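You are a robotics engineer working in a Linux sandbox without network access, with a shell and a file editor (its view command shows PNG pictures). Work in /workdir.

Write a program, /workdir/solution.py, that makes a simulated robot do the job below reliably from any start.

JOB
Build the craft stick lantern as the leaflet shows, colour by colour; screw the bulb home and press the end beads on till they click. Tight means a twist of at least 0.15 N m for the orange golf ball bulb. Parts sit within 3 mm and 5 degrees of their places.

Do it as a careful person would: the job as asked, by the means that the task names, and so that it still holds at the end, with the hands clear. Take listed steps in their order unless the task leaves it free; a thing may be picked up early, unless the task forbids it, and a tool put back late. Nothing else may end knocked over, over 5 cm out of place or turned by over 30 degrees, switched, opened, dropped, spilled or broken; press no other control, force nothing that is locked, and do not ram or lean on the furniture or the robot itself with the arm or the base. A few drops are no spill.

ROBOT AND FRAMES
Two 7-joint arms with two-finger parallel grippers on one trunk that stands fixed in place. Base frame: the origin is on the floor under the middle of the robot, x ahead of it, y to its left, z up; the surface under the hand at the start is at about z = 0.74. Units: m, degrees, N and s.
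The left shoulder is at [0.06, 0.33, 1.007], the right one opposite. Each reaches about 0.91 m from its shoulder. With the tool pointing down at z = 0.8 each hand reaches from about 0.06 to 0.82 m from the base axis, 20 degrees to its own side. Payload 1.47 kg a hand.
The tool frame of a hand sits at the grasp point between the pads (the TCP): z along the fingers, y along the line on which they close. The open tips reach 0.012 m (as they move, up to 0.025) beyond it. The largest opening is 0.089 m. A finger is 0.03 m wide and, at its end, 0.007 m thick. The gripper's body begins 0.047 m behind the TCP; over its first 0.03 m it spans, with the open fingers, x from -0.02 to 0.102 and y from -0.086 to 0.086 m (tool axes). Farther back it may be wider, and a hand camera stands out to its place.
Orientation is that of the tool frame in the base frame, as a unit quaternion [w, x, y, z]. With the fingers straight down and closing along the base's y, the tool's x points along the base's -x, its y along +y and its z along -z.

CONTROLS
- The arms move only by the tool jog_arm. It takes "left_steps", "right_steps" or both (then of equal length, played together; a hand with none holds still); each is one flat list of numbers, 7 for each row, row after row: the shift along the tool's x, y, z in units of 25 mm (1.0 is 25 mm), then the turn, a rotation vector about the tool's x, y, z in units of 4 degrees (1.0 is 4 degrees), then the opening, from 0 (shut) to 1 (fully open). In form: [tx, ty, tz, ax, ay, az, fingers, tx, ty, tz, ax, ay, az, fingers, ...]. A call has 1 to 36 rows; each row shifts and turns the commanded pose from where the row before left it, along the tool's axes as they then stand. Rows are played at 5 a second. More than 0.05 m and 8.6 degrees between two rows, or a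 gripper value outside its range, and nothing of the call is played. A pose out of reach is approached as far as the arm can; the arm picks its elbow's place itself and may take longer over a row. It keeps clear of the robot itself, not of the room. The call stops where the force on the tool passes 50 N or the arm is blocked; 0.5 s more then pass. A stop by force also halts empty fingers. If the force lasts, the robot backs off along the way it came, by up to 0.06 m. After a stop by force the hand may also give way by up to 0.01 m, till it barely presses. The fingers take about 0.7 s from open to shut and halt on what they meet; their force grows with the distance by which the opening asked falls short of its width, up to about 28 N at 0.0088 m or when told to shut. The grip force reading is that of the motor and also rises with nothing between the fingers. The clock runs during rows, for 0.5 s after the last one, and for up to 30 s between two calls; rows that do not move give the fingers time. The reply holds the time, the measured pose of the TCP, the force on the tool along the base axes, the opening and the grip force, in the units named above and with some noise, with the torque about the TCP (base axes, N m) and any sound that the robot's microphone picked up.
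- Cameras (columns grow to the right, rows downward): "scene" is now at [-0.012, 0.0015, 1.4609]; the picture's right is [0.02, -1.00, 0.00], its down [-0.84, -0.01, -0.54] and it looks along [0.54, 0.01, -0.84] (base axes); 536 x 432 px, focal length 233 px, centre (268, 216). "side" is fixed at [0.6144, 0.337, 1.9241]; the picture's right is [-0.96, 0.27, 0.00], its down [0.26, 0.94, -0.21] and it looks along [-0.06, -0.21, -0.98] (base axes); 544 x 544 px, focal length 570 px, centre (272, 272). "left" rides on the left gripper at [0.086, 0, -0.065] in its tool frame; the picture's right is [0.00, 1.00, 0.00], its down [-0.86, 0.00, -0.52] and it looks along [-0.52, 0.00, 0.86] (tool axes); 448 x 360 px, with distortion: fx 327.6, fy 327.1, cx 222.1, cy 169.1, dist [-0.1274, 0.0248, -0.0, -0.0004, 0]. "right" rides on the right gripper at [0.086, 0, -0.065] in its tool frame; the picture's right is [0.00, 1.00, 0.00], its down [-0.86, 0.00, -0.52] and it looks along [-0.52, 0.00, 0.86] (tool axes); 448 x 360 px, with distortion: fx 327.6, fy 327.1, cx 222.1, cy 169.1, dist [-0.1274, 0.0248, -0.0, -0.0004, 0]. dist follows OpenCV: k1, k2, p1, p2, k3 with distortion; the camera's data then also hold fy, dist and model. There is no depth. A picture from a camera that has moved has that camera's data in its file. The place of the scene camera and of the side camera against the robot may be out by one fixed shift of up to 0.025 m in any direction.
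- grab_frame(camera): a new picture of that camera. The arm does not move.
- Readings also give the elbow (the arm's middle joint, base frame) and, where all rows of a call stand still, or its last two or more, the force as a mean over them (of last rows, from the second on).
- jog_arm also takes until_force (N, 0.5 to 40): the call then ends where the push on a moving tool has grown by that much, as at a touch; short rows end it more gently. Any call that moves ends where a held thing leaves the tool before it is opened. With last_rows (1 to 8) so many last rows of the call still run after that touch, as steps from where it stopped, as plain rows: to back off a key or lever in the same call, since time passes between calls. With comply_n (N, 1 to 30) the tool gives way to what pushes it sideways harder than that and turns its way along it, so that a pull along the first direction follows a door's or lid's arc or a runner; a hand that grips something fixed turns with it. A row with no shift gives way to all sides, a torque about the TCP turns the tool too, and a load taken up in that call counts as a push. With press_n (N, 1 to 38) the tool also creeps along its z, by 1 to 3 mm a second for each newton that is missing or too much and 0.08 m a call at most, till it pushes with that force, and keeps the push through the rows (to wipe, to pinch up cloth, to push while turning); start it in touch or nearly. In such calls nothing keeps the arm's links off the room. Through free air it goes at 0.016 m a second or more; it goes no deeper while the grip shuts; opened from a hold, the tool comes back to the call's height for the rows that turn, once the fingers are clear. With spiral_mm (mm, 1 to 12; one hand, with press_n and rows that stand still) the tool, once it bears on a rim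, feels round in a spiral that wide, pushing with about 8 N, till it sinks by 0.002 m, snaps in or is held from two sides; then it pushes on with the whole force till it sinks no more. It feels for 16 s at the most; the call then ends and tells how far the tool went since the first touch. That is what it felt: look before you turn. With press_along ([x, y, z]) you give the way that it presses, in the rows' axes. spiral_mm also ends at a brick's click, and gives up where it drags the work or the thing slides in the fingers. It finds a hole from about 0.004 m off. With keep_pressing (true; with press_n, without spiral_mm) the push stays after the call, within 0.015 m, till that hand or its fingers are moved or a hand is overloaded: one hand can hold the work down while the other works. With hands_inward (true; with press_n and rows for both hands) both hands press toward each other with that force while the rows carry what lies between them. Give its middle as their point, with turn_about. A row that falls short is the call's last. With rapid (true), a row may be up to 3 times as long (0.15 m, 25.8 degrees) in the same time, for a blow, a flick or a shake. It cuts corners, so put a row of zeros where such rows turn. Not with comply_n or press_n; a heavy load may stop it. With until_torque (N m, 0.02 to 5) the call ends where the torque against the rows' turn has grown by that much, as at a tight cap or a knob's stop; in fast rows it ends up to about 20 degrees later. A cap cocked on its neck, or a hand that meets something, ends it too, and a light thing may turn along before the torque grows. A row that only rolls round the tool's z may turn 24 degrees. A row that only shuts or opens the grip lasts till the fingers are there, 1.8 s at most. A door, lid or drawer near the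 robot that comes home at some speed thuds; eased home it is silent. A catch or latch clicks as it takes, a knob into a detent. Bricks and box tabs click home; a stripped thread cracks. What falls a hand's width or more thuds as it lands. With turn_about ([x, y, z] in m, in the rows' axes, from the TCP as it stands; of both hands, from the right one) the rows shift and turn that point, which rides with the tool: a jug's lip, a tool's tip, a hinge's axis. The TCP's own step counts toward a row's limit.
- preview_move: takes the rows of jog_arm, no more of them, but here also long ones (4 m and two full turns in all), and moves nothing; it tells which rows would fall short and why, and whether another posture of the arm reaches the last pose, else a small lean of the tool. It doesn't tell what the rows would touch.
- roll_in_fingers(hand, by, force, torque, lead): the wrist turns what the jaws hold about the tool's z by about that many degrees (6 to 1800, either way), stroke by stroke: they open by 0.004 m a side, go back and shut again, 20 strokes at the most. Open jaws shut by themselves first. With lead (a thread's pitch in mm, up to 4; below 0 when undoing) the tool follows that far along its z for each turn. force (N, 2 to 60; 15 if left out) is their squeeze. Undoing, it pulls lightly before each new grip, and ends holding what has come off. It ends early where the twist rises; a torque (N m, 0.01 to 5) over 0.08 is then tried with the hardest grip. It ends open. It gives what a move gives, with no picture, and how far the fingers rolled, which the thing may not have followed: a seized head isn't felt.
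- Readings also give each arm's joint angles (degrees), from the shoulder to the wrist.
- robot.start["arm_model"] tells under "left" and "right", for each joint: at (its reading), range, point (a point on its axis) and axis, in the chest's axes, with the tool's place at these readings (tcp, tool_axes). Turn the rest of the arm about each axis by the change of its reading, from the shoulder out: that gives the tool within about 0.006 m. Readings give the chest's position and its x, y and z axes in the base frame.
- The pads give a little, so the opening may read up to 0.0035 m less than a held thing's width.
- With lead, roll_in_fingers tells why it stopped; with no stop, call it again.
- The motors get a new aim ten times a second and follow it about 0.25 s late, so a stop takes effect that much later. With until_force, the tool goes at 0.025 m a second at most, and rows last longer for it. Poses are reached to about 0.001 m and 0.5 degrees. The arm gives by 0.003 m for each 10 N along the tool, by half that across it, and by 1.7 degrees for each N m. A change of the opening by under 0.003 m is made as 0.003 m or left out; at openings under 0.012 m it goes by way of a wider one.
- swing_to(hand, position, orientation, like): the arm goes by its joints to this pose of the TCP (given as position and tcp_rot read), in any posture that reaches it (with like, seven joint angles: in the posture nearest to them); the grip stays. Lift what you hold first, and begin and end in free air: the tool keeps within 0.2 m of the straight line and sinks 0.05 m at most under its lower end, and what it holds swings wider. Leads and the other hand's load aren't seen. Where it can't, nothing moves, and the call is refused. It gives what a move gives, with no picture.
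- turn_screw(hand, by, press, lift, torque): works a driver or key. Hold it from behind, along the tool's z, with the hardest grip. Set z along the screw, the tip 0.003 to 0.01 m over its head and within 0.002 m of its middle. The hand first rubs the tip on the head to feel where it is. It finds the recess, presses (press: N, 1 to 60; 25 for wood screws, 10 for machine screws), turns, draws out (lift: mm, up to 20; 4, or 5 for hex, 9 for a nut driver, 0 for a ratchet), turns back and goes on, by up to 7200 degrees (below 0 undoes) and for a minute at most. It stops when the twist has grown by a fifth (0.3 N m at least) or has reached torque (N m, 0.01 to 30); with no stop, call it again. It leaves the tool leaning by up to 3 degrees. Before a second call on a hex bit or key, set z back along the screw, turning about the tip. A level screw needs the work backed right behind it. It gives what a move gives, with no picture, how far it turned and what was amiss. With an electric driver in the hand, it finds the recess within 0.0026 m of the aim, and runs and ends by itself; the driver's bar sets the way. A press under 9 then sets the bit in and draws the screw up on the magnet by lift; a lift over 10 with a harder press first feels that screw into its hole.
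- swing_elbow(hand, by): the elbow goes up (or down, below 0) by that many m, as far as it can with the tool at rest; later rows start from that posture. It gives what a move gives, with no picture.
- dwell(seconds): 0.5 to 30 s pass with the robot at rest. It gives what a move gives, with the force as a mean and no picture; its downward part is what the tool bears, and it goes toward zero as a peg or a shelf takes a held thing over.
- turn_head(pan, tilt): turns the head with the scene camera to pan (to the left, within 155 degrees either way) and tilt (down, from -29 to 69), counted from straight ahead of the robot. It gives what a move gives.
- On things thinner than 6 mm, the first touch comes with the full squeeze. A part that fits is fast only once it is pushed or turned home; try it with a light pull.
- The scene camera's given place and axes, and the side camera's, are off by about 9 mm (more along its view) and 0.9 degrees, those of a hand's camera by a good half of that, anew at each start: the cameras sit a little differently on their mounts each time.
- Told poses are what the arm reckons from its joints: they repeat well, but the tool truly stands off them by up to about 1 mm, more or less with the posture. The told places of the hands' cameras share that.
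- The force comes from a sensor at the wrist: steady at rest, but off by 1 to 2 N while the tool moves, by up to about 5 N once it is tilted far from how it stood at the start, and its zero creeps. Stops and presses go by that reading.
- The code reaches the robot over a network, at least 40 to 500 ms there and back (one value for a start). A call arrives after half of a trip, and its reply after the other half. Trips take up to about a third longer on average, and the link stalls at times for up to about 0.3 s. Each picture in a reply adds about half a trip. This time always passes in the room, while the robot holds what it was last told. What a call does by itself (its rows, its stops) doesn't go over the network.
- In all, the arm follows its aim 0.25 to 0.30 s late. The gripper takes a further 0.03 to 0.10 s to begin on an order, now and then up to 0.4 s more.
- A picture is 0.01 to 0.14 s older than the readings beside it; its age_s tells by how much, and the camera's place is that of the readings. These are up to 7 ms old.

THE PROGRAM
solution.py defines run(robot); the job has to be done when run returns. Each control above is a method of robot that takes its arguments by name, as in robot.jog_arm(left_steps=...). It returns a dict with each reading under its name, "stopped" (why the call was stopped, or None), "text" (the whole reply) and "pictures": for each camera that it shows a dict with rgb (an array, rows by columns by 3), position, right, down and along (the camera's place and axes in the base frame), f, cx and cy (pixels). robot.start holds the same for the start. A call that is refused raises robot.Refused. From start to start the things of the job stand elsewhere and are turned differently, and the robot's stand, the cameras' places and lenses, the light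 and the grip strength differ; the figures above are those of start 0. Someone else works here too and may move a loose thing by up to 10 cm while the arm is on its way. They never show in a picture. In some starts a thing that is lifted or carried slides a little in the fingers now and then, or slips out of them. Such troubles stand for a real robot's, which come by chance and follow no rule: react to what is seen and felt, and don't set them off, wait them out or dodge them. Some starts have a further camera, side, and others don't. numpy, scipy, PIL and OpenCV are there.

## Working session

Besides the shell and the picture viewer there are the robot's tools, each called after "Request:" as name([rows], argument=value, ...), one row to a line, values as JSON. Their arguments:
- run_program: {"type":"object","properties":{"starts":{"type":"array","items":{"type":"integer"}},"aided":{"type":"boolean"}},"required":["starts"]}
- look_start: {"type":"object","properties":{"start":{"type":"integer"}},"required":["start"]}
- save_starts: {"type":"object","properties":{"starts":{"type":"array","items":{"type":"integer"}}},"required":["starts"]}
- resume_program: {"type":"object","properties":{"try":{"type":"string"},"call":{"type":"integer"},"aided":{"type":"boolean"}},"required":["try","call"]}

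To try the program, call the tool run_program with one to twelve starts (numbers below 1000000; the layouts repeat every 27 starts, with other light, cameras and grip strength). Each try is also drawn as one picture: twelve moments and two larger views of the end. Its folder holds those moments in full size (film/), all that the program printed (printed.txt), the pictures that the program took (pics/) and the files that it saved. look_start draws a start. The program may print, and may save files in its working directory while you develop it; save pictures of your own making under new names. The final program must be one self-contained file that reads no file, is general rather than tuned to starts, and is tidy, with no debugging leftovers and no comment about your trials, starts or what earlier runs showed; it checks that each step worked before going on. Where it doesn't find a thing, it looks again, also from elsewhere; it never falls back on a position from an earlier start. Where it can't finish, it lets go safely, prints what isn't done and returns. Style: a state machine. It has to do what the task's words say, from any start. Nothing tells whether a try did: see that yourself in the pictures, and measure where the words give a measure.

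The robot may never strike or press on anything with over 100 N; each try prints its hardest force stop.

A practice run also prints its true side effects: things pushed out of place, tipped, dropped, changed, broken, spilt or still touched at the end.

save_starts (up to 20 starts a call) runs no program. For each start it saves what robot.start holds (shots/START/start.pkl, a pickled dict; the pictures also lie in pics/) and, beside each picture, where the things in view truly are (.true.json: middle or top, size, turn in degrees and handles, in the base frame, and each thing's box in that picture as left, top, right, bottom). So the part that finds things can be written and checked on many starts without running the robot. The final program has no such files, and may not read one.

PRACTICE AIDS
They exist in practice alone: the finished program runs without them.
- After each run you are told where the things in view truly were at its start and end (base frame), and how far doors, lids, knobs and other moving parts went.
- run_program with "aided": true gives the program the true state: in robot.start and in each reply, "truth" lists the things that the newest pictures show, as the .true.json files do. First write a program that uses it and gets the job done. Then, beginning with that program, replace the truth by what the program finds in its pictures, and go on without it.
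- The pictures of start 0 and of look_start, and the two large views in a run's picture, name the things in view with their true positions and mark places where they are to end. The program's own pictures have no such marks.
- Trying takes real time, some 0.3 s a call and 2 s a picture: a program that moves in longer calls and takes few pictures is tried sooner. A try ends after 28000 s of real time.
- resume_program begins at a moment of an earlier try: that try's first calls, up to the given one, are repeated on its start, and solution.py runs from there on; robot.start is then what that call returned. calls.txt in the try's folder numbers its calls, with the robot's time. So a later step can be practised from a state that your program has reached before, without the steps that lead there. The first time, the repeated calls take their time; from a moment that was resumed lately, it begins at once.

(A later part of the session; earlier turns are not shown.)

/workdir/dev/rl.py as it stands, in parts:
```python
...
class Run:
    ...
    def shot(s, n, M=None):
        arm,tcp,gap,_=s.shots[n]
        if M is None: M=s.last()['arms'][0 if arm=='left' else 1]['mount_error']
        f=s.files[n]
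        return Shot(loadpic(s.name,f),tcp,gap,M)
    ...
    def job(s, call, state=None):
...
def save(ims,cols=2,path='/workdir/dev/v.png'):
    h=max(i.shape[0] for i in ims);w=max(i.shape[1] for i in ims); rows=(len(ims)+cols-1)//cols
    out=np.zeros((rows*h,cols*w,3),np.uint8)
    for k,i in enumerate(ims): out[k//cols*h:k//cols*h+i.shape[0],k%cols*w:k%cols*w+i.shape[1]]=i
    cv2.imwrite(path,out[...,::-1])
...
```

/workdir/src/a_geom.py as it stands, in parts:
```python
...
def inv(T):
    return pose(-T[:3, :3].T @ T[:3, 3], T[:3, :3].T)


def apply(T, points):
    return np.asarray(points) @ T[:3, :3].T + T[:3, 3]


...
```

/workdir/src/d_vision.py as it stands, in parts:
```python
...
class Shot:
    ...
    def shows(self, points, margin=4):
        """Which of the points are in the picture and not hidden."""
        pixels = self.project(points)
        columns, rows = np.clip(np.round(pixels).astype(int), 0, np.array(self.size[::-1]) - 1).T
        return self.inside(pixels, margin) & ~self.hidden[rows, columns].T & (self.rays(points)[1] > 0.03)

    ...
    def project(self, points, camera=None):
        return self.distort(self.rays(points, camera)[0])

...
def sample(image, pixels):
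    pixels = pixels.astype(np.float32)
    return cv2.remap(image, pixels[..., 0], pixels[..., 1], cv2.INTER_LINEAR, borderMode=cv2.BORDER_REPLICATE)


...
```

```bash
cd /workdir; sed -n 420,600p src/j_job.py; cat src/i_crew.py
```

```text
                world.base, self.routes = fit.pose, None
                world.observe(shots[-1])
                return self.route if self.arm.held else self.check
        raise Trouble("the lantern is nowhere to be seen")

    def check(self):
        """Looks whether the part sits in its place."""
        world, kind, shots = self.world, self.kind, [self.crew.look(self.arm)]
        for _ in range(3):
            fit = world.fit_base([shot.without(Part(kind, world.base @ self.place).pieces()) for shot in shots])
            if fit:
                world.base = fit.pose
                seat = world.fit_mounted(shots, kind, self.place)
                if seat is not None and (len(shots) > 1 or seat[2, 3] - self.place[2, 3] < 0.002):
                    break
            shots.append(self.crew.look_at(apply(world.base, self.place[:3, 3]), 0.26, shots))
        else:
            if fit is None:
                return self.find_lantern
            self.part, self.place = Part(kind, world.base @ self.place), None
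            raise Trouble(f"the {kind.name} is not in its place")
        self.part = Part(kind, world.base @ seat)
        if kind is BULB:
            return self.screw
        if kind is BEAD:
            return self.press_bead
        return self.done if seat[2, 3] - self.place[2, 3] < 0.0025 and seat[2, 2] > 0.999 else self.push_down

    def push_down(self):
        """A slat or the frame hangs on its posts: shut fingers push on it, nearer to its higher end."""
        top = self.kind.hull[:, 2].max() + 0.001
        aside = np.clip(self.part.pose[2, 0], -0.03, 0.03)
        spots = apply(self.world.base @ self.place, np.linspace((aside, 0, top), (0, 0, top), 4))
        arm, tool = press_pose(Terrain(self.world), self.crew.arms, spots, 0)
        self.arm = arm
        arm.grip(0)
        self.crew.travel(arm, lifted(tool, self.depth(self.place) + 0.02))
        arm.move(tool, step=0.004, until_force=10)
        self.crew.rise(arm, self.depth(self.place) + 0.03)
        arm.grip(0.07)
        self.tries += 2
        return self.check

    def screw(self):
        """Turns the bulb in until it is tight, and tries the twist once more."""
        crew, world = self.crew, self.world
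        height = (self.part.middle - world.base[:3, 3])[2]
        arm, tool = screwing_pose(Terrain(world), crew.arms, apply(world.base, (0, 0, height)))
        self.arm = arm
        arm.grip(0.062)
        crew.travel(arm, lifted(tool, HOVER))
        fit = world.fit_base([crew.look(arm).without(self.part.pieces())])
        if fit is None:
            return self.find_lantern
        tool, world.base = pose(fit.pose[:3, 3] - world.base[:3, 3]) @ tool, fit.pose
        arm.go(lifted(tool, HOVER - 0.01))
        arm.go(tool, step=0.005, until_force=4)
        for _ in range(3):
            reply = arm.call("roll_in_fingers", hand=arm.name, by=1080, lead=THREAD_LEAD, torque=TIGHT + 0.05)
            arm.aim, arm.opening = arm.tool, arm.gap
            if "rose" in reply["text"]:
                break
        twist = self.try_twist(arm)
        arm.grip(0.062)
        crew.rise(arm)
        if twist < TIGHT + 0.02:
            raise Trouble(f"the bulb takes a twist of only {twist:.2f} N m")
        self.place = shift(z=BULB_HOME)
        return self.done

    def try_twist(self, arm):
        """The twist that the bulb takes when it is turned on by a few degrees."""
        arm.grip(0)
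        arm.move(rest=2)
        before, twist = arm.read("wrist_torque")[2], 0
        for _ in range(6):
            arm.move(arm.aim @ turn("z", 1.5), rest=1)
            twist = abs(arm.read("wrist_torque")[2] - before)
            if twist > TIGHT + 0.04:
                break
        return twist

    def press_bead(self):
        """Presses on the bead with shut fingers, harder and harder until it clicks, and keeps the push straight."""
        crew, world = self.crew, self.world
        if self.arm.clicked:
            return self.done
        centres = apply(world.base @ self.place, [(0, 0, 0.0095)])
        arm, tool = press_pose(Terrain(world), crew.arms, centres, 0.0095)
        self.arm = arm
        arm.grip(0)
        crew.travel(arm, lifted(tool, 0.025))
        arm.clicked = False
        arm.move(rest=2)
        idle = arm.read("contact_force")
        arm.move(lifted(tool, -0.004), step=0.003, until_force=3)
        for _ in range(24):
            force = arm.read("contact_force") - idle
            if arm.clicked or force[2] > HARDEST_PUSH:
                break
            arm.nudge((*(SIDEWAYS_GIVE * force[:2]), -0.002))
        arm.go(lifted(tool, 0.03), step=0.012)
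        if not arm.clicked:
            self.tries += 3
            raise Trouble("the bead did not click")
        return self.done

    def done(self):
        kind, places = self.steps[0]
        self.world.built.append(Part(kind, self.place))
        places.pop(int(np.argmin([norm(T[:3, 3] - self.place[:3, 3]) for T in places])))
        if not places:
            self.steps.pop(0)
        self.routes = self.place = self.part = None
        self.tries, self.failed = 0, []
        for arm in self.crew.arms:
            arm.barred.clear()
        return self.choose

    # ------------------------------------------------------------ when things go wrong, and the end

    def recover(self):
        """Draws the hands back, finds out what they still hold, and goes on from there."""
        crew, arm = self.crew, self.arm
        if not self.world.surveyed:
            self.tries += 3
            return self.survey
        out = [hand for hand in crew.arms if not hand.parked]
        for hand in out:
            hand.settle()
        if len(out) == 2:
            idle = crew.other(arm)
            idle.move(idle.aim @ shift(z=-0.05), step=0.015)
            crew.park(idle)
        if arm is None or arm.parked:
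            return self.check if self.place is not None else self.choose
        if arm.held and crew.has_lost(arm):
            self.part = arm.held.moved(arm.tool)
            crew.let_go(arm, arm.grasp.width + 0.008)
        if arm.held:
            arm.barred.append(arm.aim)
        depth = Terrain(self.world).sunk(apply(arm.aim, crew.cloud(arm)), 0.012)
        if depth > -0.03:
            arm.move(lifted(arm.aim, min(depth + 0.04, 0.09)), step=0.01)
        if arm.held:
            was_going_on, self.place = self.place is not None, None
            try:
                crew.look_in_hand(arm)
            except Trouble:
                return self.lay_aside
            return self.lay_aside if was_going_on else self.route
        if self.place is not None:
            return self.check
        arm.grip(0.07)
        self.world.observe(crew.look(arm))
        return self.choose if self.world.accounts_for(self.kind) else self.search

    def stop(self):
        """Empties the hands, takes them out of the way and tells what is left undone."""
        for kind, places in self.steps:
            print(f"Not done: {len(places)} x {kind.name}.")
        if self.arm and self.arm.held:
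            self.lay_aside()
        for arm in self.crew.arms:
            self.crew.park(arm)
        if not self.steps:
            print("The lantern is built.")


def run(robot):
    Job(robot).run()


# ---------------------------------------------------------------- moving about and looking

class Crew:
    """Both arms at work in the world: one is out while the other waits high up on its own side."""

    def __init__(self, robot, world):
        self.robot, self.world = robot, world
        self.left, self.right = self.arms = [Arm(robot, name) for name in ("left", "right")]
        self.whim = 0             # how much chance has a say in the choice of a view, so that a new try differs

    def other(self, arm):
        return self.left if arm is self.right else self.right

    @staticmethod
    def cloud(arm):
        """Points on the hand and on what it holds."""
        if arm.held:
            return np.vstack([*hand_points(round(arm.grasp.width, 3)), apply(arm.held.pose, arm.held.kind.hull)])
        return np.vstack(hand_points(round(arm.opening, 3)))

    def travel(self, arm, goal, alone=True):
        """Takes the hand to the goal, clear of everything known."""
        if alone:
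            self.park(self.other(arm))
        terrain, cloud = Terrain(self.world), self.cloud(arm)
        distance, degrees = apart(arm.aim, goal)
        line = [pose(p, T[:3, :3]) for p in np.linspace(arm.aim[:3, 3], goal[:3, 3], 12) for T in (arm.aim, goal)]
        arm.parked = False
        if distance > 0.12 or degrees > 8 or terrain.sunk(spread(line, cloud), 0.004).max() > -0.002:
            if arm.held and (way := low_path(terrain, arm, goal, cloud)):
                return arm.go(*way, goal, step=0.016)
            first, second, posture = path(terrain, arm, goal, cloud)
            arm.go(first)
            arm.swing(second, posture)
        arm.go(goal, step=0.02)

    def park(self, arm):
        if not arm.parked:
            self.travel(arm, parking(arm.side), alone=False)
            arm.parked = True

    def rise(self, arm, height=HOVER):
        """Straight up, as far as the arm reaches."""
        goals = [lifted(arm.aim, part * height) for part in (1, 0.7, 0.4)]
        reachable = [T for T, cost in zip(goals, arm.kin.solve(goals)[1]) if np.isfinite(cost)]
        arm.go((reachable or goals)[0], step=0.012)

    def look(self, arm):
        arm.settle()
        picture = self.robot.grab_frame(camera=arm.name)["pictures"][arm.name]
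        return Shot(picture, arm.tool[:3, 3], arm.gap, arm.mount_error)

    def look_from(self, arm, tool):
        self.travel(arm, tool)
        return self.look(arm)

    def look_at(self, target, distance, earlier=()):
        """A picture of the target by whichever empty hand has the better view."""
        arms = [arm for arm in self.arms if not arm.held]
        arm, tool = viewpoint(Terrain(self.world), arms, target, distance, earlier, self.whim)
        arm.grip(max(arm.opening, 0.07))
        return self.look_from(arm, tool)

    @staticmethod
    def close_on(arm, part):
        """Shuts the fingers on the part; they open again if they don't stop at its width."""
        opening = arm.opening
        arm.grip(0)
        if not -0.0045 < arm.gap - arm.grasp.width < 0.003:
            arm.grip(opening)
            raise Trouble(f"the fingers did not close on the {part.kind.name} as they should")
        arm.held = part.moved(inv(arm.tool))

    @staticmethod
    def has_lost(arm):
        return arm.gap < arm.grasp.width / 2 - 0.002

    def look_in_hand(self, arm):
        """Measures how the held part sits in the fingers; gives the picture of all else."""
        shot, kind = self.look(arm), arm.held.kind
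        if self.has_lost(arm):
            raise Trouble(f"the {kind.name} is not in the fingers")
        pads = shift(z=tip_reach(arm.grasp.width) - 0.008)

        def after(slide):
            """How much speaks for such a slide (outline found less outline missed), and the fit from there."""
            fit = Fit([shot], kind.model, shot.tool @ pads @ slide @ inv(pads) @ arm.held.pose, kind.slack_in_hand)
            unlikely = 10 * (slide != np.eye(4)).any() + 1.2 * np.degrees(norm(rotvec(slide)))
            return (fit.support - 0.6) * fit.seen - unlikely, fit

        evidence, fit = after(np.eye(4))
        if fit.support < 0.8:
            fit = max([(evidence, fit), *map(after, kind.slides())], key=lambda pair: pair[0])[1]
        if fit.share(kind.colour, 1) < (0.33 if fit.share("hole", 1) > 0.25 else 0.9):
            raise Trouble(f"the {kind.name} does not sit in the fingers as it should")
        arm.held.pose = inv(shot.tool) @ fit.pose
        return shot.without(arm.held.moved(shot.tool).pieces())

    def let_go(self, arm, opening):
        arm.grip(opening)
        arm.held = None
```

```bash
cd /workdir; cat src/f_kinds.py; cat dev/rl.py
```

```text
# ---------------------------------------------------------------- how each kind of part is found, held and put down

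# tool: the hand's pose in the part's axes; exact: whether the part can be mounted from this grasp;
# spare: how much higher the hand may stay if something is in its way
Grasp = namedtuple("Grasp", "tool width cost exact spare")


def grasp(at, pitch, width, depth, cost, exact=False, aside=0.0, lean=0.0):
    """The hand comes from the z side of at; the pads meet its origin depth from their tips, aside from their middle."""
    tool = at @ hand_down((0, 0, 0), 0, pitch, lean) @ shift(-aside, 0, depth - tip_reach(width))
    spare = depth - 0.003 - width / 2 * np.tan(np.radians(abs(lean)))
    return Grasp(tool, width, cost, exact, max(spare, 0)) if spare > -0.001 else None


def low_grasp(at, pitch, cost, exact=False, room=0.011, width=0.018, lean=0.0):
    """A grasp as deep as the room under it allows; a hand that slants much holds with the pads' lower corners."""
    a, b = np.radians([abs(pitch), abs(lean)])
    corner = 0.0 if exact and (room > 0.02 or abs(pitch) <= 30) else min(abs(pitch) / 3000, 0.010)
    depth = (room - (0.015 - corner) * np.sin(a)) / np.cos(a) - (width / 2 + 0.011) * np.sin(b)
    cost += (pitch / 25) ** 2 + (pitch < 0) * 0.3 + abs(lean) / 6
    return grasp(at, pitch, width, min(depth, 0.012 + 0.01 * np.sin(b)), cost, exact, -corner * np.sign(pitch), lean)


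class Kind:
    """What parts of one sort have in common. Their axes: z up when mounted, origin in the middle underneath."""

    round = False
    count = 4
    mouth = POST_TOP          # the height over the base's foot at which it meets what it goes on
    engage = 0.020            # how far beyond that it has to be before it may be let go
    joints = [(0, 0, 0)]      # its points that meet the mouth
    push = 7                  # the force with which it is fed on
    slack_flat = (0.3, 0.3, 1)    # how far a part that lies flat may be turned from that
    release_tilts = (0,)
    release_drop = 0.004

    def __init__(self, name, colour, model, anchor):
        self.name, self.colour, self.model, self.anchor = name, colour, model, UP * anchor
        self.hull = shell([list(zip(piece.points.min(0), piece.points.max(0))) for piece in model
                           if piece.colour != "hole"], 0.015)
        self.size = np.ptp(self.hull, axis=0).max()
        self.grasps = sorted(filter(None, self.list_grasps()), key=lambda grasp: (not grasp.exact, grasp.cost))

    def find(self, shot, table):
        """Fits of the parts of this kind that a picture shows."""
        fits = [self.identify([shot], point, yaw, table) for point, yaw in self.spots(shot, table)]
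        return sorted(filter(self.believes, fits), key=lambda fit: -fit.score)

    def identify(self, shots, point, yaw, table, *known):
        """The best fit among the ways in which a part can lie at the point."""
        ray = shots[0].project(point)
        guesses = [pose(shots[0].on_level(ray, table + height)) @ turn("z", yaw) @ way @ pose(-self.anchor)
                   for height, way in self.ways()]
        return max((self.fit(shots, T) for T in [*known, *guesses]), key=self.merit)

    def fit(self, shots, T):
        """The fit of a part that lies about as T says; one that is nearly level is taken to lie flat."""
        if abs(T[2, 2]) < 0.96:
            return Fit(shots, self.model, T, self.slack)
        up = UP if self.round else UP - T[2, 0] * T[:3, 0]
        flat = frame_from(apply(T, self.anchor), up * T[2, 2], T[:3, 0]) @ pose(-self.anchor)
        return Fit(shots, self.model, flat, (*self.slack[:3], *self.slack_flat))

    def fillings(self, cloud):
        """Rough poses for a part that fills a cloud of points."""
        yaws = (0,) if self.round else range(0, 90, 10)
        return [pose(cloud.mean(0)) @ turn("z", yaw) @ way @ pose(-self.anchor) for yaw in yaws for _, way in self.ways()]

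    def merit(self, fit):
        return fit.score + 0.06 * (fit.pose[2, 2] > 0.9)

    def twins(self, T, step=15):
        """The poses in which the part takes up the same room as at T."""
        if not self.round:
            return [T, T @ turn("z", 180)]
        if abs(T[2, 2]) < 0.95:
            T, step = frame_from(T[:3, 3], T[:3, 2], UP), 180
        return [T @ turn("z", spin) for spin in range(0, 360, step)]

    def slides(self):
        """The ways in which it may have moved between the pads, in the tool's axes."""
        rolls = [turn("x", angle) for angle in (-30, -20, -10, 10, 20, 30)]
        return rolls + [shift(x, 0, z) @ turn("y", angle) for x in (0, -0.007, 0.007) for z in (0, 0.005)
                        for angle in (0, -7, 7, -15, 15, -25, 25, -40, 40)]

    def as_taken_anyhow(self, T):
        """The pose to plan a grasp for if it doesn't matter how the part ends up in the fingers."""
        return T

    def rests(self):
        """The ways to put it down on a floor at z = 0."""
        return [turn("z", yaw) for yaw in range(0, 180, 30)]


class Slat(Kind):
    joints = [(-PITCH, 0, 0), (PITCH, 0, 0)]
    slack = (0.005, 0.005, 0.005, 2, 4, 4)
    slack_flat = (0.2, 4, 4)
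    slack_in_hand = (0.003, 0.002, 0.002, 2, 4, 2)

    def __init__(self, colour):
        super().__init__(f"{colour} slat", colour, slat_model(colour), 0.014)

    def spots(self, shot, table):
        plan = Plan(shot, shot.colours[self.colour], table + 0.018)
        return plan.matches(stick_distance, 0.075, range(0, 180, 5), 0.25, 8, seen=0.7)

    def ways(self):
        return [(0.020, np.eye(4)), (0.005, turn("x", 180)), (0.013, turn("x", 92)), (0.013, turn("x", -92))]

    def fillings(self, cloud):
        middle = cloud.mean(0)
        along = np.linalg.svd(cloud - middle, full_matrices=False)[2][0]
        low, high = np.percentile((cloud - middle) @ along, (1, 99))
        lying = frame_from(middle, np.cross(along, np.cross(UP, along)), along)
        return [lying @ shift(x) @ turn("x", roll) @ pose(-self.anchor)
                for x in (low + 0.072, (low + high) / 2, high - 0.072) for roll in range(0, 360, 30)]

    def believes(self, fit):
        ends = fit.share("hole", fit.share("foot", 1))
        return fit.seen > 50 and fit.share(self.colour) > 0.5 and ends > 0.4 and fit.support > 0.55 and fit.score > 0.2

    def merit(self, fit):
        return super().merit(fit) + 0.3 * fit.share("foot", 0.6)

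    def list_grasps(self):
        """By the stick's edges; if it lies on its back, by a foot; if on its side, by the stick's faces."""
        pitches = range(-30, 51, 10)
        grasps = [low_grasp(shift(-0.006, 0, 0.014), pitch, 0, True) for pitch in pitches[:7]]
        grasps += [low_grasp(shift(x, 0, 0.014), pitch, 1 + 8 * ramp(-x, 0.055, 0.072), lean=lean) for pitch in pitches
                   for x in (-0.072, -0.061, -0.05, -0.028, 0.015, 0.045) for lean in (0, -10, 10)]
        grasps += [low_grasp(shift(-PITCH, 0, 0.003) @ turn("x", 180) @ turn("z", yaw), pitch, abs(wrap(yaw)) / 90,
                             room=0.007, width=0.016) for yaw in range(0, 360, 30) for pitch in (0, -15, 15, 30, 45)]
        grasps += [low_grasp(shift(x, 0, 0.0135) @ turn("x", roll) @ shift(z=0.004), pitch, x > 0, room=0.010,
                             width=0.003, lean=lean) for x in (-0.034, 0.034) for roll in (-90, 90)
                   for pitch in (0, -15, 15, 30, 45) for lean in (0, -15, 15, -30, 30)]
        grasps += [low_grasp(shift(-0.071, 0, 0.0075) @ turn("x", roll), pitch, 3, room=0.007, width=0.015, lean=lean)
                   for roll in (-90, 90) for pitch in (0, -15, 15) for lean in (0, -15, 15)]
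        return grasps


class Frame(Kind):
    count = 1
    joints = [(x, y, 0) for x, y in CORNERS]
    slack = (0.005, 0.005, 0.005, 3, 3, 4)
    slack_flat = slack[3:]
    slack_in_hand = (0.003, 0.003, 0.002, 3, 4, 2)

    def __init__(self):
        super().__init__("handle frame", "cream", frame_model(), 0.016)

    def spots(self, shot, table):
        def distance(x, y):
            return np.minimum(stick_distance(x, np.abs(y) - PITCH), stick_distance(y, np.abs(x) - PITCH))

        return Plan(shot, shot.colours["cream"], table + 0.021).matches(distance, 0.1, range(0, 90, 4), 0.25, 2, 0.7)

    def ways(self):
        return [(0.021, np.eye(4)), (0.021, turn("z", 90))]

    def believes(self, fit):
        return fit.seen > 150 and fit.support > 0.5 and fit.share("hole") > 0.4

    def list_grasps(self):
        """By its handle or, only to bring it nearer, by one of its sticks."""
        grasps = [low_grasp(shift(x, 0, 0.047), pitch, abs(x) * 30, not lean, room=0.024, lean=lean)
                  for x in (0, -0.025) for pitch in range(-20, 51, 10) for lean in (0, -15, 15, -30, 30)]
        sticks = [shift(x, y, 0.016) for x in (-0.025, 0) for y in (-PITCH, PITCH)]
        sticks += [turn("z", 90) @ shift(x, y, 0.014) for x in (-0.041, -0.036, -0.028, 0.028) for y in (-PITCH, PITCH)]
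        return grasps + [low_grasp(at, pitch, 1, room=0.012, lean=lean)
                         for at in sticks for pitch in range(0, 51, 10) for lean in (0, -12, 12)]


class Bulb(Kind):
    round = True
    count = 1
    mouth = SOCKET_TOP
    engage = 0.014
    push = 10
    slack = (0.005, 0.005, 0.005, 7, 7, 1)
    slack_in_hand = (0.002, 0.002, 0.002, 2, 4, 1)

    def __init__(self):
        super().__init__("bulb", "orange", bulb_model(), GLOBE)

    def spots(self, shot, table):
        return [(point, 0) for point in round_blobs(shot, "bright orange", 0.0225, table + 0.04)]

    def ways(self):
        return [(0.008 + GLOBE, np.eye(4))] + [(0.027, turn("z", yaw) @ turn("y", 78)) for yaw in range(0, 360, 24)]

    def believes(self, fit):
        return fit.seen > 20 and fit.share("orange") > 0.6

    def list_grasps(self):
        return [grasp(shift(z=GLOBE), angle, 0.045, depth, min(abs(angle), 60) / 25 + abs(aside) * 100,
                      abs(angle) <= 50, aside) for angle in range(-120, 121, 10)
                for depth, aside in ((0.018 if abs(angle) < 20 else 0.008, 0), (0.005, -0.011), (0.005, 0.011))]

    def slides(self):
        """The globe hides too much of its cap for a turn to show."""
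        return [shift(x, 0, z) for x in (0, -0.004, 0.004) for z in (0, 0.004, 0.008)]

    def rests(self):
        return [shift(z=0.0225) @ turn("z", yaw) @ turn("y", 75) @ shift(z=-GLOBE) for yaw in range(0, 360, 30)]


class Bead(Kind):
    round = True
    engage = 0.006
    push = 5
    slack = (0.004, 0.004, 0.004, 6, 1, 1)
    slack_in_hand = (0.0005, 0.001, 0.0005, 1, 2, 1)
    release_tilts = (0, -15, 15, -25, 25)

    def __init__(self):
        super().__init__("bead", "blue", bead_model(), 0.009)

    def spots(self, shot, table):
        return [(point, 0) for point in round_blobs(shot, "blue", 0.0095, table + 0.014)]

    def ways(self):
        lying = [turn("z", yaw) @ turn("y", 90) for yaw in range(0, 360, 30)]
        return [(0.014, way) for way in [np.eye(4), turn("x", 180)] + lying]

    def believes(self, fit):
        return fit.support > 0.4

    def merit(self, fit):
        """The outline tells the axis; the dark hole tells which end is which."""
        merit = fit.score + 0.02 * (fit.pose[2, 2] > 0.9)
        for shot, (z, sign) in product(fit.shots, ((0, -1), (0.017, 1))):
            facing = sign * np.dot(unit(shot.eye - fit.pose[:3, 3]), fit.pose[:3, 2])
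            hole, rim = (apply(fit.pose, lathe([(r, z), (r + 0.001, z)])) for r in (0.0016, 0.0052))
            if facing > 0.2 and shot.shows(hole).all():
                inner, outer = (sample(shot.smooth[..., 2], shot.project(ring)[None]).mean() for ring in (hole, rim))
                merit += sign * 0.2 * min(facing, 0.6) * np.clip(inner / max(outer, 1) - 0.8, -0.3, 0.1)
        return merit

    def list_grasps(self):
        return [grasp(shift(z=0.008), angle, 0.019, 0.0045, abs(aside) * 100 + min(abs(angle), 40) / 30,
                      abs(angle) <= 30, aside)
                for angle in range(-170, 181, 10) for aside in (0, -0.006, 0.006, -0.0105, 0.0105)]

    def slides(self):
        """Its outline is much the same however it is turned, and it drops before it has slid far."""
        return []

    def as_taken_anyhow(self, T):
        return pose(apply(T, self.anchor) - self.anchor)

    def rests(self):
        lying = [shift(z=0.0095) @ turn("z", yaw) @ turn("y", 90) @ shift(z=-0.009) for yaw in range(0, 360, 30)]
        return [np.eye(4)] + lying


SLATS = {colour: Slat(colour) for colour in ("green", "yellow", "red")}
FRAME, BULB, BEAD = Frame(), Bulb(), Bead()


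class Part:
    def __init__(self, kind, T):
        self.kind, self.pose = kind, T

    @property
    def middle(self):
        return apply(self.pose, self.kind.anchor)

    def pieces(self, share=1.0):
        return [piece.placed(self.pose, share) for piece in self.kind.model]

    def moved(self, T):
        return Part(self.kind, T @ self.pose)

    def identify(self, shots, table):
        return self.kind.identify(shots, self.middle, heading(self.pose[:3, 0]), table, self.pose)
# helpers to reload a run
from lib import *
class Run:
    def __init__(s, name):
        s.name = name; d = pickle.load(open(f'/workdir/runs/{name}/snaps.pkl','rb')); s.snaps=d['snaps']; s.shots=d['shots']; s.start=d['start']
        s.K={k.name:k for k in KINDS}
        fs=sorted((f.split('/')[-1][:-4] for f in glob.glob(f'/workdir/runs/{name}/pics/*.png')),key=lambda f:int(f.split('_')[0])); fs=[f for f in fs if not f.startswith('000')]
        if len(fs)!=len(s.shots): print('pics',len(fs),'shots',len(s.shots))
        s.files=dict(zip(sorted(s.shots)[::-1],fs[::-1]))
    def snap(s, call, state=None):
        c=[x for x in s.snaps if x[0]<=call and (state is None or x[1]==state)]
        return c[-1][2]
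    def last(s): return s.snaps[-1][2]
    def shot(s, n, M=None):
        arm,tcp,gap,_=s.shots[n]
        if M is None: M=s.last()['arms'][0 if arm=='left' else 1]['mount_error']
        f=s.files[n]
        return Shot(loadpic(s.name,f),tcp,gap,M)
    def part(s,p): return None if p is None else Part(s.K[p[0]],p[1])
    def job(s, call, state=None):
        import zlib
        d=s.snap(call,state); r=R(); r.start=s.start; r.Refused=Exception; job=Job(r); P=s.part; w=job.world
        vars(w).update(d['world']); w.built = [P(p) for p in d['built']]; w.parts = [P(p) for p in d['parts']]
        w.votes = np.frombuffer(zlib.decompress(d['votes']), np.float16).reshape(w.votes.shape).astype(np.float32)
        job.steps = [(s.K[k], pl) for k, pl in d['steps']]; vars(job).update(d['job'])
        for a, e in zip(job.crew.arms, d['arms']):
            vars(a).update(e); a.held = P(e['held']); a.grasp = e['grasp'] and Grasp(*(e['grasp'] + (0.004,))[:5])
            if a.name == d['arm']: job.arm = a
        job.part = P(d['part']) if d['index'] is None else w.parts[d['index']]
        return job
def save(ims,cols=2,path='/workdir/dev/v.png'):
    h=max(i.shape[0] for i in ims);w=max(i.shape[1] for i in ims); rows=(len(ims)+cols-1)//cols
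    out=np.zeros((rows*h,cols*w,3),np.uint8)
    for k,i in enumerate(ims): out[k//cols*h:k//cols*h+i.shape[0],k%cols*w:k%cols*w+i.shape[1]]=i
    cv2.imwrite(path,out[...,::-1])
def fitview(sh,pieces,f,scale=3,crop=True):
    im=cv2.resize(sh.rgb.astype(np.uint8),None,fx=scale,fy=scale,interpolation=cv2.INTER_CUBIC)
    m=cv2.resize(sh.hidden.astype(np.uint8),None,fx=scale,fy=scale,interpolation=0); im[(m-cv2.erode(m,np.ones((3,3))))>0]=(255,0,255)
    _,P,n,t,b,o=f.match(sh,pieces,2)
    if not len(P): return im
    uv=sh.project(apply(f.pose,P)); miss=np.sum((uv-t)*n,1)
    for u,mi,be in zip(uv,miss,b):
        c=(0,255,255) if abs(mi)<1.2 and be>0.12 else (255,0,0) if be>0.12 else (255,255,0)
        cv2.circle(im,tuple(np.round(((u+0.5)*scale-0.5)*16).astype(int)),16,c,-1,cv2.LINE_AA,4)
    if crop:
        lo=np.maximum((uv.min(0)-20)*scale,0).astype(int); hi=((uv.max(0)+20)*scale).astype(int); im=im[lo[1]:hi[1],lo[0]:hi[0]]
    return im
```

```bash
cd /workdir; cat src/d_vision.py; cat src/c_models.py
```

```text
# ---------------------------------------------------------------- pictures

MOUNT = pose((0.086, 0, -0.065), np.array([[0, 1, 0], [-0.8563, 0, -0.5165], [-0.5165, 0, 0.8563]]).T)


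class Shot:
    """A picture of a hand camera, with its geometry."""

    def __init__(self, picture, tcp, gap, mount_error):
        axes = np.column_stack([picture["right"], picture["down"], picture["along"]])
        self.tool = pose(tcp, Rotation.from_matrix(axes @ MOUNT[:3, :3].T).as_matrix())
        self.remount(mount_error)
        self.focal = np.array([picture["f"], picture.get("fy", picture["f"])])
        self.centre = np.array([picture["cx"], picture["cy"]])
        self.dist = np.array(picture.get("dist", np.zeros(5)), float)
        self.rgb = picture["rgb"].astype(np.float32)
        self.size = self.rgb.shape[:2]
        self.smooth = cv2.GaussianBlur(self.rgb, (0, 0), 0.6)
        self.hidden = self.cover([Piece(corners(box)) for box in finger_boxes(gap)], self.tool, grow=9)
        self.colours = colour_maps(self.smooth, ~self.hidden)

    def remount(self, mount_error):
        self.camera = self.tool @ MOUNT @ mount_error

    def without(self, pieces, grow=5):
        """The same picture with whatever these pieces cover left out."""
        shot = copy(self)
        shot.hidden = self.hidden | self.cover(pieces, np.eye(4), grow)
        return shot

    def shows(self, points, margin=4):
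        """Which of the points are in the picture and not hidden."""
        pixels = self.project(points)
        columns, rows = np.clip(np.round(pixels).astype(int), 0, np.array(self.size[::-1]) - 1).T
        return self.inside(pixels, margin) & ~self.hidden[rows, columns].T & (self.rays(points)[1] > 0.03)

    @property
    def eye(self):
        return self.camera[:3, 3]

    def rays(self, points, camera=None):
        """Points as undistorted picture coordinates, and their depths."""
        local = apply(inv(self.camera if camera is None else camera), points)
        return local[..., :2] / np.maximum(local[..., 2:], 0.01), local[..., 2]

    def distort(self, xy):
        k1, k2, p1, p2, k3 = self.dist
        x, y = xy[..., 0], xy[..., 1]
        r2 = np.minimum(x * x + y * y, 1.5)
        scale = 1 + r2 * (k1 + r2 * (k2 + r2 * k3))
        tangential = np.stack([2 * p1 * x * y + p2 * (r2 + 2 * x * x), p1 * (r2 + 2 * y * y) + 2 * p2 * x * y], -1)
        return (xy * scale[..., None] + tangential) * self.focal + self.centre

    def project(self, points, camera=None):
        return self.distort(self.rays(points, camera)[0])

    def direction(self, pixels):
        pixels = np.asarray(pixels, float)
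        xy = (pixels - self.centre) / self.focal
        for _ in range(12):
            xy = xy + (pixels - self.distort(xy)) / self.focal
        return unit(np.concatenate([xy, np.ones_like(xy[..., :1])], -1) @ self.camera[:3, :3].T)

    def on_level(self, pixels, z):
        d = self.direction(pixels)
        return self.eye + d * ((z - self.eye[2]) / np.minimum(d[..., 2], -0.05))[..., None]

    def inside(self, pixels, margin=0):
        return np.all((pixels >= margin) & (pixels <= np.array(self.size[::-1]) - 1 - margin), -1)

    def cover(self, pieces, T, grow=1):
        """The pixels that a model at T covers."""
        mask = (self.draw(pieces, T)[0] >= 0).astype(np.uint8)
        return cv2.dilate(mask, cv2.getStructuringElement(cv2.MORPH_ELLIPSE, (grow, grow))) > 0

    def draw(self, pieces, T):
        """Paints the pieces far to near: the picture of their ranks, and each one's outline in its model."""
        eye = apply(inv(T), self.eye)
        shown = [piece for piece in pieces if piece.views[0] <= abs(unit(eye - piece.middle)[2]) <= piece.views[1]]
        order = sorted(shown, key=lambda piece: -abs(eye[2] - piece.middle[2]) - 0.002 * norm(eye - piece.middle))
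        ranks, outlines = np.full(self.size, -1, np.int16), []
        for rank, piece in enumerate(order):
            xy, depth = self.rays(apply(T, piece.points))
            if depth.min() < 0.012 or np.abs(xy).min(0).max() > 3:
                outlines.append((piece, None, None))
                continue
            hull = cv2.convexHull((xy * 1000).astype(np.float32), returnPoints=False)[:, 0]
            hull = np.append(hull, hull[0])
            run = np.append(0, np.cumsum(norm(np.diff(xy[hull], axis=0)) + 1e-9)) * self.focal[0]
            count = int(np.clip(run[-1] / 3, 12, 400))
            at = (np.arange(count) + 0.5) * run[-1] / count
            points = np.column_stack([np.interp(at, run, piece.points[hull, k]) for k in range(3)])
            pixels = self.project(apply(T, points))
            cv2.fillPoly(ranks, [np.round(np.clip(pixels, -2000, 2000) * 16).astype(np.int32)], rank, shift=4)
            outlines.append((piece, points, pixels))
        return ranks, outlines

    def edges(self, pieces, T):
        """The visible outline of a model at T: model points, outward normals in the picture, and pieces."""
        ranks, outlines = self.draw(pieces, T)
        names = np.array([piece.colour for piece, _, _ in outlines] + [""])
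        found = []
        for rank, (piece, points, pixels) in enumerate(outlines):
            if points is None or piece.weight == 0:
                continue
            tangent = unit(np.roll(pixels, -1, 0) - np.roll(pixels, 1, 0))
            normal = np.column_stack([tangent[:, 1], -tangent[:, 0]])
            keep = self.inside(pixels, 5)
            points, pixels, normal = points[keep], pixels[keep], normal[keep]
            within, beyond = (ranks[tuple(np.round(pixels + d * normal).astype(int).T[::-1])] for d in (-1.5, 2.0))
            keep = (within <= rank) & (beyond < rank) & (names[beyond] != piece.colour)
            keep &= ~self.hidden[tuple(np.round(pixels).astype(int).T[::-1])]
            found.append((points[keep], normal[keep], np.full(keep.sum(), piece)))
        if not found:
            return np.zeros((0, 3)), np.zeros((0, 2)), np.zeros(0, object)
        return tuple(np.concatenate(column) for column in zip(*found))


def sample(image, pixels):
    pixels = pixels.astype(np.float32)
    return cv2.remap(image, pixels[..., 0], pixels[..., 1], cv2.INTER_LINEAR, borderMode=cv2.BORDER_REPLICATE)


def ramp(value, low, high):
    return np.clip((value - low) / (high - low), 0, 1)


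def colour_maps(rgb, visible):
    """How much each pixel looks like each of the kit's colours, from 0 to 1."""
    top = rgb.max(2)
    grey = visible & (top - rgb.min(2) < 0.2 * top) & (top > 50) & (top < 240)
    cast = np.median(rgb[grey], 0) if grey.mean() > 0.05 else np.ones(3)
    balanced = rgb * np.clip(cast.mean() / cast * (0.97, 1.0, 1.02), 0.88, 1.12).astype(np.float32)
    hue, strength, value = cv2.split(cv2.cvtColor(balanced / 255, cv2.COLOR_RGB2HSV))

    def near(centre, width, edge):
        return ramp(np.abs(wrap(hue - centre)), width + edge, width)

    lit = ramp(value, 0.06, 0.14)
    return {
        "red": near(0, 8, 5) * ramp(strength, 0.35, 0.5) * lit,
        "green": near(125, 30, 20) * ramp(strength, 0.25, 0.4) * lit,
        "yellow": near(51, 7, 4) * ramp(strength, 0.52, 0.66) * ramp(value, 0.15, 0.3),
        "blue": near(220, 15, 12) * ramp(strength, 0.35, 0.55) * ramp(value, 0.04, 0.1),
        "orange": near(29, 7, 5) * ramp(strength, 0.55, 0.7) * lit,
        "bright orange": near(28, 7, 5) * ramp(strength, 0.6, 0.74) * ramp(value, 0.38, 0.52),
        "brown": near(20, 8, 6) * ramp(strength, 0.25, 0.38) * ramp(value, 0.8, 0.65) * lit,
        "cream": near(38, 14, 12) * ramp(strength, 0.04, 0.09) * ramp(strength, 0.36, 0.28) * ramp(value, 0.3, 0.45),
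        "grey": ramp(strength, 0.24, 0.16) * lit,
        "board": near(39, 6, 3) * ramp(strength, 0.16, 0.24) * ramp(strength, 0.68, 0.6) * lit,
        "coloured": ramp(strength, 0.25, 0.35) * lit,
    }


# how many pixels within its outline a colour may first show; glossy rims mirror their surroundings
VIVID = {"red": (1, 2), "green": (1, 2), "yellow": (1, 2), "blue": (2, 4), "orange": (2, 5, 9)}


def edge_strength(shot, pixels, normals, pieces, offsets):
    """How much the picture looks like each outline point at the offsets along its normal."""
    line = pixels[:, None] + normals[:, None] * offsets[:, None]
    out, along = normals[:, None], normals[:, None, ::-1] * (1, -1)
    step = sum(sample(shot.smooth, line + 0.8 * out + k * along) - sample(shot.smooth, line - 0.8 * out + k * along)
               for k in (-0.8, 0.8))
    contrast = norm(step) / 2
    belief = contrast / (contrast + 25) * ramp(contrast, 3, 8)
    names = np.array([piece.colour for piece in pieces])
    for name in set(names) & set(VIVID):
        rows = names == name
        beyond, *within = (sample(shot.colours[name], line[rows] - d * out[rows]) for d in (-3, *VIVID[name]))
        belief[rows] *= (0.1 + 0.9 * np.max(within, 0)) * (1 - 0.7 * beyond)
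    rows = names == "hole"
    belief[rows] *= np.where(step[rows].sum(2) > 0, 1, 0.2)
    return contrast, belief


class Fit:
    """A model's pose fitted to its outline in one or more pictures."""

    def __init__(self, shots, pieces, T, slack, reaches=(7, 5, 3, 2.5, 2)):
        """slack: how far T may be off, along (m) and about (degrees) its own axes."""
        self.shots, self.pose, self.support, self.score, self.seen = shots, T, 0.0, 0.0, 0
        prior = 1 / np.concatenate([slack[:3], np.radians(slack[3:])])
        change = np.zeros(6)
        for reach in reaches:
            matches = [self.match(shot, pieces, reach) for shot in shots]
            self.seen = sum(len(match[1]) for match in matches)
            if self.seen < 10:
                return

            def residuals(v):
                return np.concatenate([np.sum((shot.project(apply(T @ twist(v), points)) - target) * normals, 1)
                                       for shot, points, normals, target, _, _ in matches])

            belief = np.concatenate([match[4] for match in matches])
            self.pieces = np.concatenate([match[5] for match in matches])
            trust = belief * [piece.weight for piece in self.pieces]
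            r = residuals(change)
            J = np.column_stack([residuals(change + d) - r for d in np.eye(6) * 1e-5]) / 1e-5
            step = np.zeros(6)
            for scale in (reach, reach / 2, reach / 3.5):
                w = trust / (1 + ((r + J @ step) / scale) ** 2) ** 2
                H = J.T @ (J * w[:, None]) + np.diag(prior ** 2)
                step = -np.linalg.solve(H, J.T @ (w * r) + prior ** 2 * change)
            change = change + step
            self.pose, self.misses = T @ twist(change), r + J @ step
        self.good = (np.abs(self.misses) < 1.2) & (belief > 0.12)
        self.support = float(self.good.mean())
        self.score = float(np.sum(belief / (1 + (self.misses / 0.7) ** 2)) / (self.seen + 10))

    def match(self, shot, pieces, reach):
        points, normals, owners = shot.edges(pieces, self.pose)
        if not len(points):
            return shot, points, normals, normals, np.zeros(0), owners
        pixels = shot.project(apply(self.pose, points))
        offsets = np.arange(-reach - 0.5, reach + 0.6, 0.5)
        contrast, belief = edge_strength(shot, pixels, normals, owners, offsets)
        before, at, after = contrast[:, :-2], contrast[:, 1:-1], contrast[:, 2:]
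        belief = belief[:, 1:-1] * (at >= before) * (at > after)
        best = (np.arange(len(points)), np.argmax(belief * np.exp(-0.5 * (offsets[1:-1] / reach) ** 2), 1))
        fine = 0.25 * (after - before)[best] / np.maximum(2 * at - before - after, 1e-3)[best]
        target = pixels + normals * (offsets[1:-1][best[1]] + np.clip(fine, -0.3, 0.3))[:, None]
        return shot, points, normals, target, belief[best], owners

    def share(self, colour, unseen=0.0):
        """How much of the visible outline of that colour was found."""
        rows = [piece.colour == colour for piece in self.pieces] if self.seen >= 10 else []
        return float(self.good[rows].mean()) if sum(rows) > 5 else unseen


# ---------------------------------------------------------------- shapes of the kit and of the hand

PITCH = 0.060          # half the distance between two posts
LAYER = 0.015          # height of a slat with its feet
PLATE_TOP = 0.028
SOCKET_TOP = 0.080
POST_TOP = 0.145
GLOBE = 0.0515         # from the bulb's tip to the middle of its globe
CORNERS = np.array([(1, 1), (-1, 1), (-1, -1), (1, -1)]) * PITCH


class Piece:
    """A convex piece of a model, given by its corner points.

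    weight is the say that its outline has in a fit; views is how steeply (the sine) it has to be looked at to show.
    """

    def __init__(self, points, colour="black", weight=1.0, views=(0, 1)):
        self.points, self.colour, self.weight, self.views = np.array(points, float), colour, weight, views
        self.middle = (self.points.min(0) + self.points.max(0)) / 2

    def placed(self, T, share=1.0):
        return Piece(apply(T, self.points), self.colour, self.weight * share, self.views)

    def spans(self, xy):
        return np.all((self.points[:, :2].min(0) < xy) & (xy < self.points[:, :2].max(0)))


def lathe(profile, x=0.0, y=0.0, n=28):
    """Points of a round body from its (radius, height) pairs."""
    a = np.linspace(0, 2 * np.pi, n, endpoint=False)
    return np.vstack([np.column_stack([x + r * np.cos(a), y + r * np.sin(a), np.full(n, z)]) for r, z in profile])


def stick(low, high, half=0.0745, width=0.018):
    ring = [(width / 2, low), (width / 2, high)]
    return np.vstack([lathe(ring, x=end * (half - width / 2)) for end in (-1, 1)])


def corners(box):
    (x0, x1), (y0, y1), (z0, z1) = box
    return [(x, y, z) for x in (x0, x1) for y in (y0, y1) for z in (z0, z1)]


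def foot_pieces(x, y, top):
    return [Piece(lathe([(0.008, 0), (0.008, 0.0125)], x, y), "foot", 0.2),
            Piece(lathe([(0.0036, top + 0.0001)], x, y), "hole", 2.0, (0.4, 1)),
            Piece(lathe([(0.0034, 0.0026)], x, y), "hole", 0.5, (0.6, 1))]


def slat_model(colour):
    """Seen from above, the stick's shaded side hardly shows; seen edge on, all of its thickness does."""
    sticks = [Piece(stick(0.0135, LAYER), colour, 0.5, (0.55, 1)), Piece(stick(0.012, LAYER), colour, 0.5, (0, 0.55))]
    return sticks + foot_pieces(-PITCH, 0, LAYER) + foot_pieces(PITCH, 0, LAYER)


def frame_model():
    pieces = [Piece(stick(0.044, 0.050, 0.075), "cream")]
    for side in (-PITCH, PITCH):
        pieces += [Piece(apply(shift(x=side) @ turn("z", 90), stick(0.013, 0.015)), "cream"),
                   Piece(apply(shift(y=side), stick(0.015, 0.017)), "cream"),
                   Piece(lathe([(0.006, 0.015), (0.006, 0.044)], side), "foot", 0.3)]
    return pieces + [piece for x, y in CORNERS for piece in foot_pieces(x, y, 0.017)]


def bulb_model():
    a = np.radians(np.linspace(-20, 90, 13))
    globe = list(zip(0.0222 * np.cos(a), GLOBE + 0.0222 * np.sin(a)))
    return [Piece(lathe([(0.005, 0.0005), (0.011, 0.005)]), "black", 0.1),
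            Piece(lathe([(0.0127, 0.005), (0.0127, 0.0245)]), "metal", 0.5),
            Piece(lathe([(0.0126, 0.0245)] + globe, n=40), "orange")]


def bead_model():
    profile = [(0.0079, 0), (0.0092, 0.003), (0.0093, 0.012), (0.0083, 0.0149), (0.0045, 0.0173), (0.001, 0.018)]
    return [Piece(lathe(profile), "blue")]


def base_model(stacked=(PLATE_TOP,) * 4):
    """The base; of each post only what stands out above the height to which it is stacked."""
    square = (-0.08, 0.08), (-0.08, 0.08)
    pieces = [Piece(corners((*square, (0.002, PLATE_TOP - 0.001))), "rim", 0.1),
              Piece(corners((*square, (PLATE_TOP - 0.001, PLATE_TOP - 0.001))), "brown", 0.3),
              Piece(lathe([(0.030, PLATE_TOP), (0.030, 0.046), (0.026, 0.050)]), "china", 0.3),
              Piece(lathe([(0.021, 0.050), (0.021, SOCKET_TOP)]), "white", 0.3),
              Piece(lathe([(0.0152, SOCKET_TOP + 0.0001)]), "hole", 0.5)]
    for (x, y), height in zip(CORNERS, stacked):
        if height < POST_TOP:
            shaft = [(0.0029, height), (0.0029, POST_TOP - 0.0013), (0.0017, POST_TOP)]
            pieces.append(Piece(lathe(shaft, x, y, 16), "post", 2.0))
    return pieces


def tip_reach(gap):
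    """How far the fingertips stand beyond the TCP; they swing on links."""
    return 0.012 + 0.055 * (np.sqrt(1 - ((gap / 2 - 0.009) / 0.055) ** 2) - 0.7644)


def finger_boxes(gap):
    g, tip = gap / 2, tip_reach(gap)
    half = [((-0.015, 0.015), (g, g + 0.007), (tip - 0.010, tip)),
            ((-0.016, 0.016), (g, g + 0.012), (tip - 0.045, tip - 0.010)),
            ((-0.012, 0.012), (g, g + 0.026), (tip - 0.062, tip - 0.045))]
    return half + [(x, (-y[1], -y[0]), z) for x, y, z in half]


def body_boxes(gap):
    """Knuckles, gripper body, wrist and camera."""
    return [((-0.014, 0.014), (-gap / 2 - 0.045, gap / 2 + 0.045), (-0.062, -0.038)),
            ((-0.025, 0.025), (-0.05, 0.05), (-0.07, -0.047)),
            ((-0.038, 0.038), (-0.05, 0.05), (-0.16, -0.07)),
            ((-0.056, -0.038), (-0.02, 0.02), (-0.112, -0.073)),
            ((-0.05, 0.05), (-0.05, 0.05), (-0.3, -0.16)),
            ((0.068, 0.102), (-0.015, 0.015), (-0.085, -0.048)),
            ((0.038, 0.095), (-0.015, 0.015), (-0.16, -0.085))]


def shell(boxes, spacing):
    """Points all over the faces of boxes."""
    points = []
    for box in boxes:
        axes = [np.linspace(low, high, int(np.ceil((high - low) / spacing)) + 1) for low, high in box]
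        lattice = np.stack(np.meshgrid(*axes), -1).reshape(-1, 3)
        points.append(lattice[np.isclose(lattice[..., None], box).any((1, 2))])
    return np.vstack(points)


@lru_cache
def hand_points(gap):
    """Points on the fingers and on the rest of the hand."""
    return shell(finger_boxes(gap), 0.008), shell(body_boxes(gap), 0.018)
```

```bash
cd /workdir/dev; cat > t97.py <<'E'
from rl import *
r=Run('026_start67'); job=r.job(115,'recover'); w=job.world; kind=job.kind
ns=(103,107,111,115); print([n for n in sorted(r.shots) if 60<n<140])
shots=[r.shot(n) for n in ns]
ims=[s.rgb.astype(np.uint8) for s in shots]
for c in ('orange','bright orange'):
    ims+=[np.dstack([s.colours[c]*255]*3).astype(np.uint8) for s in shots]
    room = apply(w.base, np.moveaxis(np.mgrid[-40:40, -40:40, :60], 0, -1).reshape(80, -1, 3) * 0.004)
    votes = sum(shot.shows(room) * (2 * sample(shot.colours[c], shot.project(room)) - 1) for shot in shots)
    filled = votes.reshape(80, 80, -1) > 1.5
    labels = (ndimage.label(ndimage.binary_dilation(filled, iterations=3))[0] * filled).ravel()
    sizes = np.bincount(labels)[1:]
    print(c, np.sort(sizes)[::-1][:5])
    for k in np.argsort(-sizes)[:3]:
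        cl=room.reshape(-1,3)[labels==k+1]; print(apply(inv(w.base),cl.mean(0)), np.ptp(cl,axis=0))
save(ims,4)
E
python3 t97.py
```

```text
[63, 66, 69, 72, 77, 81, 85, 89, 92, 96, 99, 103, 107, 111, 115, 119, 122, 125, 128, 131, 134, 137]
orange [4916  411  253   33    3]
[0.0095 0.0339 0.0419] [0.1467 0.1467 0.14  ]
[ 0.0636 -0.0646  0.0269] [0.0447 0.034  0.156 ]
[-0.0657 -0.0609  0.0551] [0.0734 0.0787 0.16  ]
bright orange [774]
[-0.0005 -0.0017  0.0963] [0.0447 0.0483 0.056 ]
```

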